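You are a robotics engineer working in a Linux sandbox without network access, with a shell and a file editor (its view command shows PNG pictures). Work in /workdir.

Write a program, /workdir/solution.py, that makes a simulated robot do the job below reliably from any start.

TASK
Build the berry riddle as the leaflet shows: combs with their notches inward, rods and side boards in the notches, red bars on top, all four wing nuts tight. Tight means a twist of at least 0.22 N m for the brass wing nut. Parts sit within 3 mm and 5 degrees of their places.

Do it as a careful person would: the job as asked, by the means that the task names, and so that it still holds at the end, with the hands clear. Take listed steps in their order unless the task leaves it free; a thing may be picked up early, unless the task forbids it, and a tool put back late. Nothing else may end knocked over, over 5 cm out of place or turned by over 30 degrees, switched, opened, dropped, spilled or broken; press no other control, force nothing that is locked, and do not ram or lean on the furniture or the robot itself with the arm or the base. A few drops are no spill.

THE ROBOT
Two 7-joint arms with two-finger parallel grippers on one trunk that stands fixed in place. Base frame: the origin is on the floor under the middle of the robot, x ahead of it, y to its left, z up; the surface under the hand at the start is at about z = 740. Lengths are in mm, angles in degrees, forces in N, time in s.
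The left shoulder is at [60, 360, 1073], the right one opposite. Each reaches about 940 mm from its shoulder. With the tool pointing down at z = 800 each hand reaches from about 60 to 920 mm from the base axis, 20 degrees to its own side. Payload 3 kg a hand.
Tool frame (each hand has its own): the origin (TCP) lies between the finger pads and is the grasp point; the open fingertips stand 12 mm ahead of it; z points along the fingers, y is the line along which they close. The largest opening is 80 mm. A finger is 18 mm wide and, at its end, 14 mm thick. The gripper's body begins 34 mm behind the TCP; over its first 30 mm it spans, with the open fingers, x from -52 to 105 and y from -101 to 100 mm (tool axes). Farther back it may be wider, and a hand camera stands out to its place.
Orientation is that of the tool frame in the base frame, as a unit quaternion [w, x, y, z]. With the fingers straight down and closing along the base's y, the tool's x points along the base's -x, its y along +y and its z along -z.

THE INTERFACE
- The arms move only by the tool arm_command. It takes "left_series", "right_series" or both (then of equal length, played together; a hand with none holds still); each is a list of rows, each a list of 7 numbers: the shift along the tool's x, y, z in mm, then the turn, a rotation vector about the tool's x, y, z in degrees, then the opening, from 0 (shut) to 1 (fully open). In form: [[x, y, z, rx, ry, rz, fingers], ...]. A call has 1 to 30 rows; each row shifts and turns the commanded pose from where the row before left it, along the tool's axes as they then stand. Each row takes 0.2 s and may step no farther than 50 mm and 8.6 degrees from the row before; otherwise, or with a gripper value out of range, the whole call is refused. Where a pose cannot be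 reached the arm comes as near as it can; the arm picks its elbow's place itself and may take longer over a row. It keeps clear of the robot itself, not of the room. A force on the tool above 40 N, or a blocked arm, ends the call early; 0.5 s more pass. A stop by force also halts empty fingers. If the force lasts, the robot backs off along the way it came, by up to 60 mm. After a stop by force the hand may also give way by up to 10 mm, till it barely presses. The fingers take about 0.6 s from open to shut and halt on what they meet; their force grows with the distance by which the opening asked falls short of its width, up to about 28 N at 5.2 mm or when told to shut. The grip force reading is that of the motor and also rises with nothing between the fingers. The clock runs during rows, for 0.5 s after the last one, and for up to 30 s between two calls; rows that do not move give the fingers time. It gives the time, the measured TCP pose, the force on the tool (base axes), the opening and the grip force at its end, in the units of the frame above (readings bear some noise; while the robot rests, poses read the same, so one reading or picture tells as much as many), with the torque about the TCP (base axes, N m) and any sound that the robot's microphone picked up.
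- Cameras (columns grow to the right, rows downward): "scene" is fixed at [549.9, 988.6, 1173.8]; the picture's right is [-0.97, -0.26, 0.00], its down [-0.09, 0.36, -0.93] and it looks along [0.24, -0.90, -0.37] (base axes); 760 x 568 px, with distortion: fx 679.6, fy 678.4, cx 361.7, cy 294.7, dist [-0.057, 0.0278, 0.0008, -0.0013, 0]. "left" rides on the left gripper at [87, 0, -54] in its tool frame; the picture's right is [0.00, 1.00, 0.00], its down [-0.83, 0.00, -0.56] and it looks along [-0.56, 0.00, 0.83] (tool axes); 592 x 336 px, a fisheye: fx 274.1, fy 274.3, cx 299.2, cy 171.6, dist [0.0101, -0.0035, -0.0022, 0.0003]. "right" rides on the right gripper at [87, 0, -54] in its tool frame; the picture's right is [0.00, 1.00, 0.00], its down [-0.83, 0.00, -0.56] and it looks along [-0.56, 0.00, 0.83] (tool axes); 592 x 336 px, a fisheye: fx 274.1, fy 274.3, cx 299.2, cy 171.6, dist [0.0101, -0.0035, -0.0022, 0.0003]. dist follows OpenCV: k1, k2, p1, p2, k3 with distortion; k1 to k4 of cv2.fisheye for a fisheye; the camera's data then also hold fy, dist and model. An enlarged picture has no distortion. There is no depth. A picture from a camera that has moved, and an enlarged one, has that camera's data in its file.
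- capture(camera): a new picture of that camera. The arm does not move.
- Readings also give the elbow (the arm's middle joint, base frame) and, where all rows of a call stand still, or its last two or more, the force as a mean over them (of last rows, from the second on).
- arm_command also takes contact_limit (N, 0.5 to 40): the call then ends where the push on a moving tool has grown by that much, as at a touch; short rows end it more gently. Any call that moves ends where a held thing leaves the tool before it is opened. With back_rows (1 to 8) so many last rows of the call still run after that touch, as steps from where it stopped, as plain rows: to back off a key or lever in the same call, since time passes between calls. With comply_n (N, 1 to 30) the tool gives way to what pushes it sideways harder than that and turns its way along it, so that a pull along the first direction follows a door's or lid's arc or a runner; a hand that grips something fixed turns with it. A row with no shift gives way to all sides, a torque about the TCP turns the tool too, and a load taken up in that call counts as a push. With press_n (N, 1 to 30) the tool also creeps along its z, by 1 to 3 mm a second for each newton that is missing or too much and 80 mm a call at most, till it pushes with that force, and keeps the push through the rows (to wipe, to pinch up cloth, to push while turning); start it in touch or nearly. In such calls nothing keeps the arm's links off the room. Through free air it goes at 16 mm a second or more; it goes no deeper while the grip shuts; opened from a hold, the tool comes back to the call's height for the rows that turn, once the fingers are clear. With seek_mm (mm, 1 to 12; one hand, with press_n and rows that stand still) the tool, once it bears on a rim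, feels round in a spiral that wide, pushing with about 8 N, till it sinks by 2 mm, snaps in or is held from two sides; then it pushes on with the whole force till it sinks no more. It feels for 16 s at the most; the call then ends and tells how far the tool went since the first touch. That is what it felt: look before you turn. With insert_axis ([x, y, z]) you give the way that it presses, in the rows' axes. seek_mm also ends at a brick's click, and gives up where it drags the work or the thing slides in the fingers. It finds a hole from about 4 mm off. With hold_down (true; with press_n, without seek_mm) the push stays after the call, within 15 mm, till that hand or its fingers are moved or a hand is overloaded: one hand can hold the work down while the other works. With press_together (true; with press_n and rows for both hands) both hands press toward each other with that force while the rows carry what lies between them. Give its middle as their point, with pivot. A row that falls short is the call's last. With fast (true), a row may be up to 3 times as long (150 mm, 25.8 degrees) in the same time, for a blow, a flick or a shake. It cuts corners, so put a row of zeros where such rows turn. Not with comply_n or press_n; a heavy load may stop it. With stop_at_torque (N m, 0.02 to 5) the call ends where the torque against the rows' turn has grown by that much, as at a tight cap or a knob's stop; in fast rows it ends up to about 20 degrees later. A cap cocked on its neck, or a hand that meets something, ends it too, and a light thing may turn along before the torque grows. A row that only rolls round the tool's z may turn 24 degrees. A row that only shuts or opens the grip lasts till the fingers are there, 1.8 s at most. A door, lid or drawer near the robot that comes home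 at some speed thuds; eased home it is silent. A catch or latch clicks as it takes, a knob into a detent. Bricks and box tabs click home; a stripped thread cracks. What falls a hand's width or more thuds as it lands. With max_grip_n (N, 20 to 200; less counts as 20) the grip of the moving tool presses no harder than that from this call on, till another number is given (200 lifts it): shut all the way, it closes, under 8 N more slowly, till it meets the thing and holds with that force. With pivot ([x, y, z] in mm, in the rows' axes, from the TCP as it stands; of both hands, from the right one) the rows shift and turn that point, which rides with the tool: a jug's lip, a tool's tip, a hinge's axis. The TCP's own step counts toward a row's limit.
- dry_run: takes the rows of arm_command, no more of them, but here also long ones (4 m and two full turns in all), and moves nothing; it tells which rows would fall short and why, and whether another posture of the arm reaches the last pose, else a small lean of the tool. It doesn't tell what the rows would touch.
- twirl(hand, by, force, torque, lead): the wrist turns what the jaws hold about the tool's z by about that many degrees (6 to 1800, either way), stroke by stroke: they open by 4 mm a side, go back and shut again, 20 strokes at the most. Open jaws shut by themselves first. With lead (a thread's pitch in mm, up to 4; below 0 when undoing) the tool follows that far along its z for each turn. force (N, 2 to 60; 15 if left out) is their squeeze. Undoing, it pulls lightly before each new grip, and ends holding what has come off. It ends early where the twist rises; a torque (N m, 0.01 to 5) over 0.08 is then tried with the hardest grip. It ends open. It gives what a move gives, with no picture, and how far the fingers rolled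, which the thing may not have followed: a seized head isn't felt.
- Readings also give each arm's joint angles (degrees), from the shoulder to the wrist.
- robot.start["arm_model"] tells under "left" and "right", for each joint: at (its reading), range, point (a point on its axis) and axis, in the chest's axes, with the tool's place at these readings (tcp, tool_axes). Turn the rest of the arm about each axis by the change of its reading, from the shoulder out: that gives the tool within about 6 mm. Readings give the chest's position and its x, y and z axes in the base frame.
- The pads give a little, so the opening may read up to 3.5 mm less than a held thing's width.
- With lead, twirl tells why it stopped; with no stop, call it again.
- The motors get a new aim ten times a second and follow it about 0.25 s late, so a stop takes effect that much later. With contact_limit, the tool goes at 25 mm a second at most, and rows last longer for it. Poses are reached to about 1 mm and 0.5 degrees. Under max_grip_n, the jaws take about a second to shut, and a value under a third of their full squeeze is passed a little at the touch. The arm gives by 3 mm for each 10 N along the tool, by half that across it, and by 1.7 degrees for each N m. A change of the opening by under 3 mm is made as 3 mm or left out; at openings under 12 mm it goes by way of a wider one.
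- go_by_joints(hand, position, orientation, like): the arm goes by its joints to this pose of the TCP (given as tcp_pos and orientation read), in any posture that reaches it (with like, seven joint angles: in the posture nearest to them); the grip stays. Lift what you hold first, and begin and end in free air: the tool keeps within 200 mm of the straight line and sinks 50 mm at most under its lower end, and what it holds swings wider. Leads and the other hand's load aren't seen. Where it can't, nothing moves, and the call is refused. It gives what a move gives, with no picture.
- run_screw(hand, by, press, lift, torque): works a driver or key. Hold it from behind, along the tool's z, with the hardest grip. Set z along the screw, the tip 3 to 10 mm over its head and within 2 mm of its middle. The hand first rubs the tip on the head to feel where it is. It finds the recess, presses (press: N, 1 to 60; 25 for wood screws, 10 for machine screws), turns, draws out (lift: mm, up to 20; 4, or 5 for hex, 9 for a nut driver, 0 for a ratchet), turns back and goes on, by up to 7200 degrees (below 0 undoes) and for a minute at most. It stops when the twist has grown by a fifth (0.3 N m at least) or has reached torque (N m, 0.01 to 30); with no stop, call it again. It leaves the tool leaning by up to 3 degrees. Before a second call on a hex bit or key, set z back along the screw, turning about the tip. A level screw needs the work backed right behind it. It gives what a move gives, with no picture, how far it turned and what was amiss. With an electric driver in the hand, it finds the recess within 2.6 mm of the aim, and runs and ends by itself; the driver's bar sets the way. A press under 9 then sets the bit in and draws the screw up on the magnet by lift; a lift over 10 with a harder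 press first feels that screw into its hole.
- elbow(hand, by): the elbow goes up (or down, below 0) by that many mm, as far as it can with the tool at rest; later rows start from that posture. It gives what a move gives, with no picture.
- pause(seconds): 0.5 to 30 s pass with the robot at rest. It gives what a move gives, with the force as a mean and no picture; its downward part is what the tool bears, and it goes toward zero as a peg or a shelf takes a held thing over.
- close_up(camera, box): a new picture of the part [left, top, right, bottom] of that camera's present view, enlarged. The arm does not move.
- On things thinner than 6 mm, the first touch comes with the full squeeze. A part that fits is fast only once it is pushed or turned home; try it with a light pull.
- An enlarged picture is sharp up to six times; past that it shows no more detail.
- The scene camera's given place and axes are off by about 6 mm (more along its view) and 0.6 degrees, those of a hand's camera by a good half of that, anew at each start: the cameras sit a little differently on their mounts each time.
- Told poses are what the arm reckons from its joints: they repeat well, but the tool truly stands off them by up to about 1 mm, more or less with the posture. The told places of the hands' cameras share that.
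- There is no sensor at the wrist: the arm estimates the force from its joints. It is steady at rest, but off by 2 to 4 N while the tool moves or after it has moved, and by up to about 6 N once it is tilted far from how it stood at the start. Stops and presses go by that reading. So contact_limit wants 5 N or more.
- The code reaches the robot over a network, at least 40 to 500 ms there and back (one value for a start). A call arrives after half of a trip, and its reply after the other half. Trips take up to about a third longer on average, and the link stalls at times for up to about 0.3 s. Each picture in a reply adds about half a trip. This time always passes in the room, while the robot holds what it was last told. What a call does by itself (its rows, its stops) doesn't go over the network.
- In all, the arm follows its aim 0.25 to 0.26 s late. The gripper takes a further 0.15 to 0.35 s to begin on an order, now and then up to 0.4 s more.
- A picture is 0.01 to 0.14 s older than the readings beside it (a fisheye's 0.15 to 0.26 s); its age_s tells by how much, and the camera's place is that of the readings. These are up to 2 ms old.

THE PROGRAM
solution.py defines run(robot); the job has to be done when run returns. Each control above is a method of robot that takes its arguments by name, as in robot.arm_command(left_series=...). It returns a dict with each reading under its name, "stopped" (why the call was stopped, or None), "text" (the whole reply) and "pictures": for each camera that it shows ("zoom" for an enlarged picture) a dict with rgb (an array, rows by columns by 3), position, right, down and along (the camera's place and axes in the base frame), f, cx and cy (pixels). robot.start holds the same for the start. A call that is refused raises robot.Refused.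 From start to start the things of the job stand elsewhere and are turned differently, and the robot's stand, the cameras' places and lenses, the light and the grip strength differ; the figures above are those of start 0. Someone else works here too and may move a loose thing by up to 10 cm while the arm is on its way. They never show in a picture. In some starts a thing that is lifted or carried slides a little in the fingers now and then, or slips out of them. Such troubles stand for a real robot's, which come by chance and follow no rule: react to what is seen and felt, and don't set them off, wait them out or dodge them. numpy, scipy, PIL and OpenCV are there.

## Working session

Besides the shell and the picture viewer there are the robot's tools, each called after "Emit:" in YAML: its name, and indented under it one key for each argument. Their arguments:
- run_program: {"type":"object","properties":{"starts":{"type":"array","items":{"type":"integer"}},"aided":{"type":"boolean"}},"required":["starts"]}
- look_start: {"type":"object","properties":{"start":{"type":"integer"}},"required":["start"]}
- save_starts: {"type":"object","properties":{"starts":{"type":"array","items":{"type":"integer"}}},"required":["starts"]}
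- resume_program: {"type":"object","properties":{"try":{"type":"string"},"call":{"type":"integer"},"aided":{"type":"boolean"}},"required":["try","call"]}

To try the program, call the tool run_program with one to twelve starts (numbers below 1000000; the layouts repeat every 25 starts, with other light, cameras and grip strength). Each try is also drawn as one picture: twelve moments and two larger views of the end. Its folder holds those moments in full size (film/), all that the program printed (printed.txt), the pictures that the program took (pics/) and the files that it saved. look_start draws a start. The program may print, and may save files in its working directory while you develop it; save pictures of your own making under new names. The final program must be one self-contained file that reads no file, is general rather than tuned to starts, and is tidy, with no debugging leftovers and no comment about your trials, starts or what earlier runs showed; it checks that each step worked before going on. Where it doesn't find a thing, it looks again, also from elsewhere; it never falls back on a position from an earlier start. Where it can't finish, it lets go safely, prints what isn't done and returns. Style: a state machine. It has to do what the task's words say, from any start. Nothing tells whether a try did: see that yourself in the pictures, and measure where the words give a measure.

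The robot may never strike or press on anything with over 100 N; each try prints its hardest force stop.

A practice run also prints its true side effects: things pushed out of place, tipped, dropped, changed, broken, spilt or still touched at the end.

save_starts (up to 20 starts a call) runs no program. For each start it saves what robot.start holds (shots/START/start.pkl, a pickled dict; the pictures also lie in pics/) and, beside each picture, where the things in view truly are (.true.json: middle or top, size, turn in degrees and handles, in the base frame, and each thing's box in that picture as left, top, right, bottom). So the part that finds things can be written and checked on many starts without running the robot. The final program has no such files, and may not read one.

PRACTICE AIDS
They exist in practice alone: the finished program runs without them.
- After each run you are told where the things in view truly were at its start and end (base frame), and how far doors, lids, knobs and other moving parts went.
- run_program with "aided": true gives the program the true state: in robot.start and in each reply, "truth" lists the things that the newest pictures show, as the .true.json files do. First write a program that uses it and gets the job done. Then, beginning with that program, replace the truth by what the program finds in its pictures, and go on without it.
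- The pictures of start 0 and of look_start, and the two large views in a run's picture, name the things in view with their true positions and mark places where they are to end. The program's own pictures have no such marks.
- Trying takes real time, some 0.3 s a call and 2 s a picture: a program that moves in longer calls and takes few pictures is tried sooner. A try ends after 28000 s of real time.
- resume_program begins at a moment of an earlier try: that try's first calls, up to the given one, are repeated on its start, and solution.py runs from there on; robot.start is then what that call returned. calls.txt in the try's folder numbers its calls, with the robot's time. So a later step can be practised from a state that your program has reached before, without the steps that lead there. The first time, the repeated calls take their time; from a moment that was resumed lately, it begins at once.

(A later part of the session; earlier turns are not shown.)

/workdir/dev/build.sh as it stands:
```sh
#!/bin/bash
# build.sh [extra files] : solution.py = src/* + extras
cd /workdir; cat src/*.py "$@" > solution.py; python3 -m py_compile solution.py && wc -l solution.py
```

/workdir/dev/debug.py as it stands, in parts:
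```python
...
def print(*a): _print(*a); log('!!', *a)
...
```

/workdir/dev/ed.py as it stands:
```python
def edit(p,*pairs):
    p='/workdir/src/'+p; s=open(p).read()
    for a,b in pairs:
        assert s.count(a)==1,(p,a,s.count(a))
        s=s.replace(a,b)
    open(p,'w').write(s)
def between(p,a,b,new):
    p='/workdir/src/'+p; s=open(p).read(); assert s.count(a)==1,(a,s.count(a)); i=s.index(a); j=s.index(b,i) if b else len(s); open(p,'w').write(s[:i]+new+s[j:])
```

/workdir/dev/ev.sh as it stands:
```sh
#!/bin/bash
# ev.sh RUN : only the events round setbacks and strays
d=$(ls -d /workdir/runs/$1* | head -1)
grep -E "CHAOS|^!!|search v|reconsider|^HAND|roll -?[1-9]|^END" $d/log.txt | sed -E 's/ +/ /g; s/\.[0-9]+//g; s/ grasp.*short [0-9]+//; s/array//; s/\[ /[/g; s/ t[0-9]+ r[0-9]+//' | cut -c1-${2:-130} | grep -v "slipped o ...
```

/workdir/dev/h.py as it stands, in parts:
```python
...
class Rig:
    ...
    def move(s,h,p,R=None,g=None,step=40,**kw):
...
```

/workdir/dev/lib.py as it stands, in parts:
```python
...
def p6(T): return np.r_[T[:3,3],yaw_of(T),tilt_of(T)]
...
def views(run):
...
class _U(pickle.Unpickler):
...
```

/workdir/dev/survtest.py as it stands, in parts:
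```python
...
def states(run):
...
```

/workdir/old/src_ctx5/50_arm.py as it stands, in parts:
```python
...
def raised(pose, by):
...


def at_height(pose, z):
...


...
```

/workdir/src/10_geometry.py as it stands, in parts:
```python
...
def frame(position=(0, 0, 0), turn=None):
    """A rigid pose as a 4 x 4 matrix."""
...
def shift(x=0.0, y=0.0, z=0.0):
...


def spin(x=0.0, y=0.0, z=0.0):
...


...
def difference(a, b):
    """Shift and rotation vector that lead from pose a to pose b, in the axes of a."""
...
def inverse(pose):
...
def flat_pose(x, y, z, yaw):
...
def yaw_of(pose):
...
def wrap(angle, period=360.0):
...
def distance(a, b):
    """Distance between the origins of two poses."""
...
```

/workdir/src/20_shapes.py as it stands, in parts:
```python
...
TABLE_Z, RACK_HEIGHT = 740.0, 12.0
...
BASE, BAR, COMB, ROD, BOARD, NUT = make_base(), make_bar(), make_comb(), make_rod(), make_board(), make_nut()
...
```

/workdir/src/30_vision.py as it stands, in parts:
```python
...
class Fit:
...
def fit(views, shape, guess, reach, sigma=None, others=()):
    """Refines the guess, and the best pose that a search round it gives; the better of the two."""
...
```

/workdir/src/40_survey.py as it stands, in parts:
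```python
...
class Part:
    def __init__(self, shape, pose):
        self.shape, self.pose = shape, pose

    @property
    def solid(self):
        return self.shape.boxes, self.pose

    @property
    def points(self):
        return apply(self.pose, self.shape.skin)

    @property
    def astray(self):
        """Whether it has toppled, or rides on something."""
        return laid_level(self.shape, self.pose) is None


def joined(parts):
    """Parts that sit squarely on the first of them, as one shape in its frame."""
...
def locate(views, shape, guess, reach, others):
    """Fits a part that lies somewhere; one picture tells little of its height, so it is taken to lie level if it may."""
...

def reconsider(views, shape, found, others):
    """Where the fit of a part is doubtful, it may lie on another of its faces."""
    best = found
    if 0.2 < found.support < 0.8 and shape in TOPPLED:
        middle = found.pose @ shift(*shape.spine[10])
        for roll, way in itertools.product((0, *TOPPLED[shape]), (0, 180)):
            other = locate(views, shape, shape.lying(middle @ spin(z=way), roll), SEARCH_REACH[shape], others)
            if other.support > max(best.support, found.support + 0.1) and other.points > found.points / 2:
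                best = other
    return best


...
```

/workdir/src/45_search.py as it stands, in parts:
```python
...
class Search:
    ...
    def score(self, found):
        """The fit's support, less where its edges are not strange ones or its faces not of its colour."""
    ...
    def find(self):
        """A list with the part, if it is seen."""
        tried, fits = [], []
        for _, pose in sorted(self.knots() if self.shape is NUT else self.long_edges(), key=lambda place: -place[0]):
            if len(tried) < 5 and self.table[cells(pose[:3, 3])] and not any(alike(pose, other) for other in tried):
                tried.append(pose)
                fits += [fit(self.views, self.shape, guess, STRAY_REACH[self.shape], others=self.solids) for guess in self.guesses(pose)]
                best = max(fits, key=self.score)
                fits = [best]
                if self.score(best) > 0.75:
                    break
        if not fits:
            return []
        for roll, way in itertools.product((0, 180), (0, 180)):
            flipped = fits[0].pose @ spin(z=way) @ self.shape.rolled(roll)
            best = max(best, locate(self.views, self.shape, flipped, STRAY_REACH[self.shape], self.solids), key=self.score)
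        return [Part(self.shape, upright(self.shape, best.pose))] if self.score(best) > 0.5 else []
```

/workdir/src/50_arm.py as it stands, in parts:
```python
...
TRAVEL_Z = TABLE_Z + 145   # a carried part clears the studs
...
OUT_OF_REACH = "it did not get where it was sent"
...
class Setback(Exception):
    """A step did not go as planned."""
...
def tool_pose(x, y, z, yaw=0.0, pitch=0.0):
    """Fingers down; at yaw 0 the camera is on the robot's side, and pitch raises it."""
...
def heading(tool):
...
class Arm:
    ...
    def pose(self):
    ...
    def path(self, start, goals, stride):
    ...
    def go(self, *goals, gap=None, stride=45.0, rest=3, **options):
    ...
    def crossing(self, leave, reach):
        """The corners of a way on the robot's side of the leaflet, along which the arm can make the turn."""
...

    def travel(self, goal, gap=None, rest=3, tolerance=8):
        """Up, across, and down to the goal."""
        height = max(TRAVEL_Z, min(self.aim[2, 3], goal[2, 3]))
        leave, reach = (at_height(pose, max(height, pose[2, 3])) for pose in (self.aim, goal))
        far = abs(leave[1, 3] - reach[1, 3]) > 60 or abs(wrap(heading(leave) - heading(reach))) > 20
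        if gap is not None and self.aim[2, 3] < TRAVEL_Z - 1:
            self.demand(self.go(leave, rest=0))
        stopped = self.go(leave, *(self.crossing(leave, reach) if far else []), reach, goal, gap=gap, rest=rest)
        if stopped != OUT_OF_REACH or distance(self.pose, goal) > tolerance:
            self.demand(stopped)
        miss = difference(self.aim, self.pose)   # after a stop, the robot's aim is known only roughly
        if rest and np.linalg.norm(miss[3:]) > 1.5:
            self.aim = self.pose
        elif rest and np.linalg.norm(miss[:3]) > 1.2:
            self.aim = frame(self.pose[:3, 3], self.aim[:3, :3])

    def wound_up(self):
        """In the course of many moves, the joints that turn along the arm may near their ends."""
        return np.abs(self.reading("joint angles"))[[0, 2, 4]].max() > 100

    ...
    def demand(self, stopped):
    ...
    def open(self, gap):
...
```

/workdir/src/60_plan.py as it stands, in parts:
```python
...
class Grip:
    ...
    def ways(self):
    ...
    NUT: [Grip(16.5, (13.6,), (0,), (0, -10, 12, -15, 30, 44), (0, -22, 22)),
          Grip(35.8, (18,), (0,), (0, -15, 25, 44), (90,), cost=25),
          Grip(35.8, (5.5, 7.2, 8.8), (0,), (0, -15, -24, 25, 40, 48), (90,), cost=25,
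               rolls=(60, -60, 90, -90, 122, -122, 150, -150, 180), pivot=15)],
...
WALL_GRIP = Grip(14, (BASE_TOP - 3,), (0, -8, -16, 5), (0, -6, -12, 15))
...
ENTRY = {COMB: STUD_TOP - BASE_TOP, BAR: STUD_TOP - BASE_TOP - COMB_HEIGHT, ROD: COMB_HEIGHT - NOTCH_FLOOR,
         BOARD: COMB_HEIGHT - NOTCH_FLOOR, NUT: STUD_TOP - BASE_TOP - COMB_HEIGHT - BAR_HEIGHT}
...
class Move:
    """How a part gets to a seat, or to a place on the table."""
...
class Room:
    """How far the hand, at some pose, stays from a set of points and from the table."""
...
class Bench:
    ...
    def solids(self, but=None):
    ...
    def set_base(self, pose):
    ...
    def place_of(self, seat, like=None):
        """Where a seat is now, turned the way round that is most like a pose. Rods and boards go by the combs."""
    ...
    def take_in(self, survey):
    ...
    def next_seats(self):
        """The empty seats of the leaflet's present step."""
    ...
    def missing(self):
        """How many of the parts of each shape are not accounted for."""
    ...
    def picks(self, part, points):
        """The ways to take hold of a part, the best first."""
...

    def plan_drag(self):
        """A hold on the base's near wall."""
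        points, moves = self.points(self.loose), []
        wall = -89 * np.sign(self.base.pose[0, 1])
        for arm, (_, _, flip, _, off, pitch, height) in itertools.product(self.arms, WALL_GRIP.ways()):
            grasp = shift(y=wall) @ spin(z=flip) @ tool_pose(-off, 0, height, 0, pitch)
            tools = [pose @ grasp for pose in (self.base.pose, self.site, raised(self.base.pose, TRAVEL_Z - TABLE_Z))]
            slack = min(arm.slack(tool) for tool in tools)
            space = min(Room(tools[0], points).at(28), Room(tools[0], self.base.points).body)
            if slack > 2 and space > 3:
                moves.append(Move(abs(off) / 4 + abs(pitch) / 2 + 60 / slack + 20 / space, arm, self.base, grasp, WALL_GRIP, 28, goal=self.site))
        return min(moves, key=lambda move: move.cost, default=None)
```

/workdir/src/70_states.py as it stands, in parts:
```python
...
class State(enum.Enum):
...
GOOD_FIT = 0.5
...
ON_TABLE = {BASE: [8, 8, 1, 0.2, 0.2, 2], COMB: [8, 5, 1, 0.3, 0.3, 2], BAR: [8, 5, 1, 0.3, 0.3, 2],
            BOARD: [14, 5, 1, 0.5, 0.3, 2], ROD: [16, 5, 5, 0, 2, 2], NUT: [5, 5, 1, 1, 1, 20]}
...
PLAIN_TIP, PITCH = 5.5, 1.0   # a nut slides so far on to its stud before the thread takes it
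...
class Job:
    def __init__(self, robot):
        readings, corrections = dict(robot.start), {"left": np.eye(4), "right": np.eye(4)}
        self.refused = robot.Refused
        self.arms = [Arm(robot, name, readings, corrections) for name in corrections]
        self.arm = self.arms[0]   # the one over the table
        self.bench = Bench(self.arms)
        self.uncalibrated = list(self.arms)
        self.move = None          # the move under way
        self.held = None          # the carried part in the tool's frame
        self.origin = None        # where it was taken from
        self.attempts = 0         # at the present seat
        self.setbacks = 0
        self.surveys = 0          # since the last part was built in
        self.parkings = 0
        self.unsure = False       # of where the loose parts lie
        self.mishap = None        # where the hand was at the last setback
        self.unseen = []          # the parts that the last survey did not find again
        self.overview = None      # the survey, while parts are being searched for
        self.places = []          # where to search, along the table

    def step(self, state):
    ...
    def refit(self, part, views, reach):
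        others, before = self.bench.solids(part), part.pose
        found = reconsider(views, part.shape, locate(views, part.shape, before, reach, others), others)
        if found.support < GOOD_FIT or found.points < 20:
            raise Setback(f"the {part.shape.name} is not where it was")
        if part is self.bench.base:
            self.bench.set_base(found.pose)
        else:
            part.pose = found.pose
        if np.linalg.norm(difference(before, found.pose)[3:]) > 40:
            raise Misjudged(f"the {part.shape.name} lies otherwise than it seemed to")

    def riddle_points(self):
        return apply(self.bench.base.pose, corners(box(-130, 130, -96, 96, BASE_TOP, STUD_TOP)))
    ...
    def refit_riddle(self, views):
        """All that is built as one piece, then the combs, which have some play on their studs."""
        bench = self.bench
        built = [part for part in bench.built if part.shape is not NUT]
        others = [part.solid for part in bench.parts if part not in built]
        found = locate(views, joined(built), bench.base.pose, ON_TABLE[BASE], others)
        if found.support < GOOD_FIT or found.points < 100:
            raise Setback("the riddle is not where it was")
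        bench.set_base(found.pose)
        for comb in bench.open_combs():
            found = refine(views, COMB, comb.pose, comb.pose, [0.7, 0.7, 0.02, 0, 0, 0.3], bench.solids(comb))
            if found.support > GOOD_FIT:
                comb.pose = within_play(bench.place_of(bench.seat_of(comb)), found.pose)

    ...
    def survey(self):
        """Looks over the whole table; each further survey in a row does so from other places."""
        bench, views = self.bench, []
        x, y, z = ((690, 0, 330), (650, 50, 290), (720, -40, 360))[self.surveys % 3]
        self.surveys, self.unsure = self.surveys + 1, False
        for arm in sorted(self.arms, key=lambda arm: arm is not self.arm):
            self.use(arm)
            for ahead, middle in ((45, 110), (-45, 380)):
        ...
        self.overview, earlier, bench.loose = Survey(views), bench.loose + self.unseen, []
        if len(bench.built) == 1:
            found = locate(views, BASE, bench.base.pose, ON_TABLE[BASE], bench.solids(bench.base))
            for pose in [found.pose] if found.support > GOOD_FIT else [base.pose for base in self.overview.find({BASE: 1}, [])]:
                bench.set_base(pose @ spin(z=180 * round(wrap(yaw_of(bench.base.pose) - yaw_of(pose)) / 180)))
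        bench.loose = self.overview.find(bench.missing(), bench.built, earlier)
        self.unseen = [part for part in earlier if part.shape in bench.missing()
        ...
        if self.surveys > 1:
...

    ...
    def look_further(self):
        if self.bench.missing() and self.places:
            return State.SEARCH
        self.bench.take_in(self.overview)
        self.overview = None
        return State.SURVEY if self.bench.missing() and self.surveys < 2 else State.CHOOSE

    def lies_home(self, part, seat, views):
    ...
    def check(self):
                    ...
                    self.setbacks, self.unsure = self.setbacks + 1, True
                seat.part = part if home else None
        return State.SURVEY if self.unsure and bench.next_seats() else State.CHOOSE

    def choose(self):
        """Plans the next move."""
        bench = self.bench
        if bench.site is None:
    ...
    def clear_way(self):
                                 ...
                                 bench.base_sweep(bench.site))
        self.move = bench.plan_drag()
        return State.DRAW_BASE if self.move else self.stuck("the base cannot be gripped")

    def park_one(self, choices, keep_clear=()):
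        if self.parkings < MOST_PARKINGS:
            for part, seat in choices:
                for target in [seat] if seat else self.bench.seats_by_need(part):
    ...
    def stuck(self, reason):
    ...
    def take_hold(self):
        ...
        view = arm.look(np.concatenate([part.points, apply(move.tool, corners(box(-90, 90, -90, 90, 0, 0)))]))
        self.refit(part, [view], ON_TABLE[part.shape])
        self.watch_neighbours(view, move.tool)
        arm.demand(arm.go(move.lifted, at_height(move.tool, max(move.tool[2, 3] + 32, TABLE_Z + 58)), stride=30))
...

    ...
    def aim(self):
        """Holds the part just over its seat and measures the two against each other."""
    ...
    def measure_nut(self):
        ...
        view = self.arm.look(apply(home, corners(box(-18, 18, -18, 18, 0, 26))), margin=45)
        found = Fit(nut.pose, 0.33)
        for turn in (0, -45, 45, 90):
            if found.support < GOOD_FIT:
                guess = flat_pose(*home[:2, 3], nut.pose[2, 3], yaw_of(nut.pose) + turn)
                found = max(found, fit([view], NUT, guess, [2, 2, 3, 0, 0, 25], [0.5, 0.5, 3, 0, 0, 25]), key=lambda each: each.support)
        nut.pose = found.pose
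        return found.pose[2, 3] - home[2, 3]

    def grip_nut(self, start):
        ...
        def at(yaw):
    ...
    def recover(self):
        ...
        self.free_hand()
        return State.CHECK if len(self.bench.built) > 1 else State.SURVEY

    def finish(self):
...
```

```bash
cd /workdir; cat > /tmp/e.py <<'E'
import sys; sys.path.insert(0,'dev')
from ed import *
between('50_arm.py','    def travel(self','    def wound_up(self','''    def route(self, goal):
        """Up, across, and down to the goal."""
        height = max(TRAVEL_Z, min(self.aim[2, 3], goal[2, 3]))
        leave, reach = (at_height(pose, max(height, pose[2, 3])) for pose in (self.aim, goal))
        far = abs(leave[1, 3] - reach[1, 3]) > 60 or abs(wrap(heading(leave) - heading(reach))) > 20
        return [leave, *(self.crossing(leave, reach) if far else []), reach, goal]

    def travel(self, goal, gap=None, rest=3, tolerance=8):
        if gap is not None and self.aim[2, 3] < TRAVEL_Z - 1:
            self.go(self.route(goal)[0], rest=0)
        stopped = self.go(*self.route(goal), gap=gap, rest=rest)
        if stopped == OUT_OF_REACH:
            stopped = self.go(*self.route(goal), rest=rest)
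        if stopped != OUT_OF_REACH or distance(self.pose, goal) > tolerance:
            self.demand(stopped)
        miss = difference(self.aim, self.pose)   # after a stop, the robot's aim is known only roughly
        if rest and np.linalg.norm(miss[3:]) > 1.5:
            self.aim = self.pose
        elif rest and np.linalg.norm(miss[:3]) > 1.2:
            self.aim = frame(self.pose[:3, 3], self.aim[:3, :3])

''')
edit('50_arm.py',('''            self.go(self.route(goal)[0], rest=0)
''','''            self.travel(self.route(goal)[0], rest=0, tolerance=20)
'''))
edit('45_search.py',('if self.score(best) > 0.5 else []','if self.score(best) > 0.6 else []'))
edit('60_plan.py',
('''          Grip(35.8, (18,), (0,), (0, -15, 25, 44), (90,), cost=25),
''','''          Grip(16.5, (16.5,), (0,), (0, -10, 12, -15, 30), (0, -22, 22), cost=25),
          Grip(35.8, (18,), (0,), (0, -15, 25, 44), (90,), cost=25),
'''))
between('60_plan.py','    def plan_drag(self',None,'''    def plan_drag(self):
        """A hold on the base's near wall or, where the build is in the way of that, on a comb or a bar."""
        base, moves = self.base, []
        wall = shift(y=-89 * np.sign(base.pose[0, 1]))
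        holds = [(abs(off) / 4 + abs(pitch) / 2, wall @ spin(z=flip) @ tool_pose(-off, 0, height, 0, pitch), WALL_GRIP, 28)
                 for _, _, flip, _, off, pitch, height in WALL_GRIP.ways()]
        points = self.points(self.others(base))
        holds = [(cost + 20 / space, grasp, grip, gap) for cost, grasp, grip, gap in holds
                 if (space := min(Room(base.pose @ grasp, points).at(gap), Room(base.pose @ grasp, base.points).body)) > 3]
        holds += [(50 + move.cost, inverse(base.pose) @ move.tool, move.grip, move.gap) for part in self.built
                  if part.shape in (COMB, BAR) for move in self.picks(part, self.points(self.others(part)))]
        for arm, (cost, grasp, grip, gap) in itertools.product(self.arms, holds):
            slack = min(arm.slack(pose @ grasp) for pose in (base.pose, self.site, raised(base.pose, TRAVEL_Z - TABLE_Z)))
            if slack > 2:
                moves.append(Move(cost + 60 / slack, arm, base, grasp, grip, gap, goal=self.site))
        return min(moves, key=lambda move: move.cost, default=None)


''')
edit('40_survey.py',
('''def reconsider(views''','''def seek(views, shape, pose):
    """Fits a thing that may have been pushed across the table, from where it was outward."""
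    steps = itertools.product(range(-100, 101, 25), range(-100, 101, 25), (0, -11, 11, -22, 22))
    best = Fit(pose)
    for x, y, yaw in sorted(steps, key=lambda step: math.hypot(*step[:2]) + 8 * abs(step[2])):
        found = fit(views, shape, pose @ flat_pose(x, y, 0, yaw), [16, 16, 0, 0, 0, 6])
        best = found if found.support > best.support and found.points > 200 else best
        if best.support > 0.68:
            break
    return best


def fit_on_stud(views, guess):
    """Fits a nut, whichever way its wings stand."""
    best = Fit(guess, 0.33)
    for turn in (0, -45, 45, 90):
        if best.support < 0.6:
            found = fit(views, NUT, guess @ spin(z=turn), [2, 2, 3, 0, 0, 25], [0.5, 0.5, 3, 0, 0, 25])
            best = found if found.support > best.support else best
    return best


def reconsider(views'''))
between('70_states.py','        if len(bench.built) == 1:\n            found = locate','        bench.loose = self.overview.find','''        found = seek(views, joined(bench.riddle), bench.base.pose)
        if found.support > GOOD_FIT and (len(bench.built) == 1 or distance(found.pose, bench.base.pose) > 2):
            bench.set_base(found.pose)
''')
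edit('70_states.py',
('''        built = [part for part in bench.built if part.shape is not NUT]
        others = [part.solid for part in bench.parts if part not in built]
        found = locate(views, joined(built), bench.base.pose, ON_TABLE[BASE], others)
        if found.support < GOOD_FIT or found.points < 100:
            raise''','''        others = [part.solid for part in bench.parts if part not in bench.riddle]
        found = locate(views, joined(bench.riddle), bench.base.pose, ON_TABLE[BASE], others)
        self.riddle_seen = found.support > GOOD_FIT and found.points > 100
        if not self.riddle_seen:
            raise'''),
('''        self.mishap = None        # where''','''        self.riddle_seen = True   # at the last look for it
        self.mishap = None        # where'''),
('''        return State.CHECK if len(self.bench.built) > 1 else State.SURVEY
''','''        return State.CHECK if len(self.bench.built) > 1 and self.riddle_seen else State.SURVEY
'''),
('''                seat.part = part if home else None
''','''                seat.part = part if home else None
        for seat in bench.next_seats():
            if seat.shape is NUT and self.unsure:   # one may have slipped on to its stud
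                found = fit_on_stud(views, raised(bench.place_of(seat), ENTRY[NUT] - PLAIN_TIP))
                seat.part = Part(NUT, found.pose) if found.support > 0.6 else None
'''),
('''        found = Fit(nut.pose, 0.33)
        for turn in (0, -45, 45, 90):
            if found.support < GOOD_FIT:
                guess = flat_pose(*home[:2, 3], nut.pose[2, 3], yaw_of(nut.pose) + turn)
                found = max(found, fit([view], NUT, guess, [2, 2, 3, 0, 0, 25], [0.5, 0.5, 3, 0, 0, 25]), key=lambda each: each.support)
        nut.pose = found.pose
        return found.pose[2, 3] - home[2, 3]
''','''        nut.pose = fit_on_stud([view], flat_pose(*home[:2, 3], nut.pose[2, 3], yaw_of(nut.pose))).pose
        return nut.pose[2, 3] - home[2, 3]
'''),
('''        self.move = bench.plan_drag()
        return State.DRAW_BASE if self.move else self.stuck("the base cannot be gripped")
''','''        self.move = bench.plan_drag()
        if not self.move and len(bench.built) > 1:
            bench.site = bench.base.pose
            return State.CHOOSE
        return State.DRAW_BASE if self.move else self.stuck("the base cannot be gripped")
'''),
('''        self.refit(part, [view], ON_TABLE[part.shape])
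        self.watch''','''        self.refit(part, [view], ON_TABLE[part.shape])
        self.watch'''),
('''        others, before = self.bench.solids(part), part.pose
        found = reconsider(views, part.shape, locate(views, part.shape, before, reach, others), others)
        if found.support < GOOD_FIT or found.points < 20:
            raise Setback(f"the {part.shape.name} is not where it was")
        if part is self.bench.base:
            self.bench.set_base(found.pose)
        else:
            part.pose = found.pose
''','''        if part is self.bench.base:
            return self.refit_riddle(views)
        others, before = self.bench.solids(part), part.pose
        found = reconsider(views, part.shape, locate(views, part.shape, before, reach, others), others)
        if found.support < GOOD_FIT or found.points < 20:
            raise Setback(f"the {part.shape.name} is not where it was")
        part.pose = found.pose
'''))
edit('70_states.py',
('''        if part is self.bench.base:
            return self.refit_riddle(views)
''','''        if part is self.bench.base:
            self.refit_riddle(views)
            return
'''))
edit('60_plan.py',
('''    @property
    def parts(self):''','''    @property
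    def riddle(self):
        """The built parts that sit squarely on the base."""
        return [part for part in self.built if part.shape is not NUT]

    @property
    def parts(self):'''))
E
python3 /tmp/e.py; cat > /tmp/t.py <<'E'
from lib import *
import time
# nuts on studs in CHECK views; seek with wrong prior; drag plans
run='031_start56'; V=views(run)
from lib import _U
f=open('/workdir/runs/031_start56/states.pk','rb'); S=[]
while True:
    try: c,n,b=pickle.load(f)
    except EOFError: break
    S.append((c,n,b))
load=lambda b:_U(io.BytesIO(zlib.decompress(b))).load()
for c,n,b in [s for s in S if s[1]=='CHECK' and 620<s[0]<800]:
    j=load(b); vs=[v for v in V.values() if v.call>c][:2]
    for v in vs: v.corrections=j.arms[0].corrections
    print(c,[(round(f.support,2),f.points,round(f.pose[2,3])) for f in (fit_on_stud(vs,raised(j.bench.place_of(s),6.5)) for s in j.bench.next_seats())])
for c,n,b in [s for s in S if s[1]=='SURVEY'][1::2][:5]:
    j=load(b); vs=[v for v in V.values() if v.call>c][:4]; B=j.bench
    for v in vs: v.corrections=j.arms[0].corrections
    t=time.time(); f0=seek(vs,joined(B.riddle),B.base.pose); t0=time.time()-t; true=B.base.pose
    B.set_base(shift(-60,45)@true@spin(z=3)); t=time.time(); f=seek(vs,joined(B.riddle),B.base.pose)
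    B.set_base(shift(60,10)@true); m=B.plan_drag()
    print(c,len(B.built),'%.2f %.0fs'%(f0.support,t0),difference(true,f0.pose)[[0,1,5]],'| %.2f %.0fs'%(f.support,time.time()-t),difference(true,f.pose)[[0,1,5]], m and (m.arm.name,m.grip.width,p6(m.grasp).round()))
E
./py /tmp/t.py
```

```text
627 [(0.33, 0, 825), (0.33, 0, 825), (0.33, 0, 825)]
652 [(0.33, 0, 825), (0.33, 0, 825), (0.33, 0, 825)]
684 [(0.33, 0, 825), (0.66, 56, 825), (0.33, 0, 825)]
706 [(0.33, 0, 825), (0.88, 71, 823), (0.33, 0, 825)]
795 [(0.33, 0, 824), (0.73, 199, 824), (0.41, 22, 828)]
61 1 0.93 0s [0.05 0.09 0.01] | 0.93 3s [0.05 0.08 0.01] None
153 2 0.88 0s [ 0.68  0.25 -0.26] | 0.87 4s [ 0.68  0.25 -0.26] ('left', 14, array([  0.,  89.,  29.,  -0., 180.]))
419 11 0.87 1s [ 0.26  0.3  -0.1 ] | 0.87 17s [ 0.26  0.3  -0.1 ] None
656 15 0.84 1s [ 0.19  0.78 -0.17] | 0.84 20s [ 0.2   0.78 -0.17] ('left', 24, array([120.,  34.,  69.,  90., 180.]))
710 15 0.86 1s [ 0.43  0.48 -0.19] | 0.85 18s [ 0.43  0.49 -0.19] ('left', 24, array([120.,  34.,  69.,  90., 180.]))
```

```bash
cd /workdir; for r in 031_start56 031_start58 031_start60 031_start61 026_start15 026_start19; do grep -A5 -m1 "^DRAW_BASE" runs/$r/log.txt | grep "fit v" | awk '{printf "%s %s | ", $4,$5}'; done; echo; grep -h -A3 "^PICK.*rod at" runs/031_start58/log.txt runs/031_start60/log.txt | grep -c fit; dev/ev.sh 031_start58 110; dev/ev.sh 031_start60 110
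```

```text
s0.93 n519 | s0.92 n334 | s0.96 n539 | s0.92 n289 | s0.96 n544 | s0.85 n269 | s0.93 n523 | s0.99 n357 | s0.93 n535 | s0.85 n273 | s0.94 n531 | s0.98 n308 | 
48
CHAOS rod [705 33. 915 90 179]
search v58 rod 3s [(([696, -11, 792, 90, 3]), 0)]
CHAOS rod [732 387 885 -179 179]
CHAOS rod [679 28 915 90 179]
search v138 rod 2s [(([683, 26, 798, -106, 0]), 0)]
CHAOS board [755. -319. 890. -165 179]
CHAOS bar [645 -117 853 -179 179]
search v204 bar 8s [(([679, -117, 811 , -0, 7]), 5)]
CHAOS nut [716 -233 898 -117 179]
END c1099 {'left': ([4, -2, 1, 0, -0, 0]), 'right': array([-0, 3, 3, 0, 0, 0. ])}
CHAOS board [800 -328. 884 179 179]
search v22 comb 43s []
search v22 board 24s [(([789, -260, 764, 21, 90]), -90)]
search v22 nut 30s []
search v26 comb 46s []
search v26 nut 34s []
search v30 comb 36s []
search v30 nut 28s []
search v34 comb 17s []
search v34 nut 22s []
search v38 comb 34s []
search v38 nut 24s []
search v42 comb 3s []
search v42 nut 6s [(([707 , -280, 737, -176, 6]), 5)]
PICK c107 right board at [789 -260 764 21 90] to None roll -90
HAND_OVER c117
CHAOS rod [707 206 900 134 179]
search v97 rod 2s [(([753, 273, 770, -24, 0]), 0)]
CHAOS rod [733 303. 884 -179 179]
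CHAOS board [661 108 906. 89 179]
search v192 board 22s [(([636, 174, 777, 89, 17]), 0)]
CHAOS board [725 258 893 90. 179]
search v215 board 12s [(([729, 222, 769, 90, 13]), -1)]
CHAOS board [801 -328 885 -179 179]
END c1138 {'left': ([1 , -4, 3, -0, 0, -0]), 'right': array([-1, 1, 3, -0, 0 , -0 ])}
```

```bash
cd /workdir; cat > /tmp/e.py <<'E'
import sys; sys.path.insert(0,'dev')
from ed import *
edit('70_states.py',
('found.points > 100\n','found.points > 60\n'),
('''        if self.bench.missing() and self.places:
            return State.SEARCH
        self.bench.take_in(self.overview)
        self.overview = None
        return State.SURVEY if self.bench.missing() and self.surveys < 2 else State.CHOOSE
''','''        """The search goes on while a part is missing, unless a fallen one may be hiding it."""
        bench = self.bench
        lacking = bench.missing() and not (self.surveys < 3 and any(part.astray for part in bench.loose))
        if lacking and self.places:
            return State.SEARCH
        bench.take_in(self.overview)
        self.overview = None
        return State.SURVEY if lacking and self.surveys < 2 else State.CHOOSE
'''))
E
python3 /tmp/e.py; dev/build.sh dev/debug.py; cp -r src old/src_ctx7a
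```

```text
2383 solution.py
```

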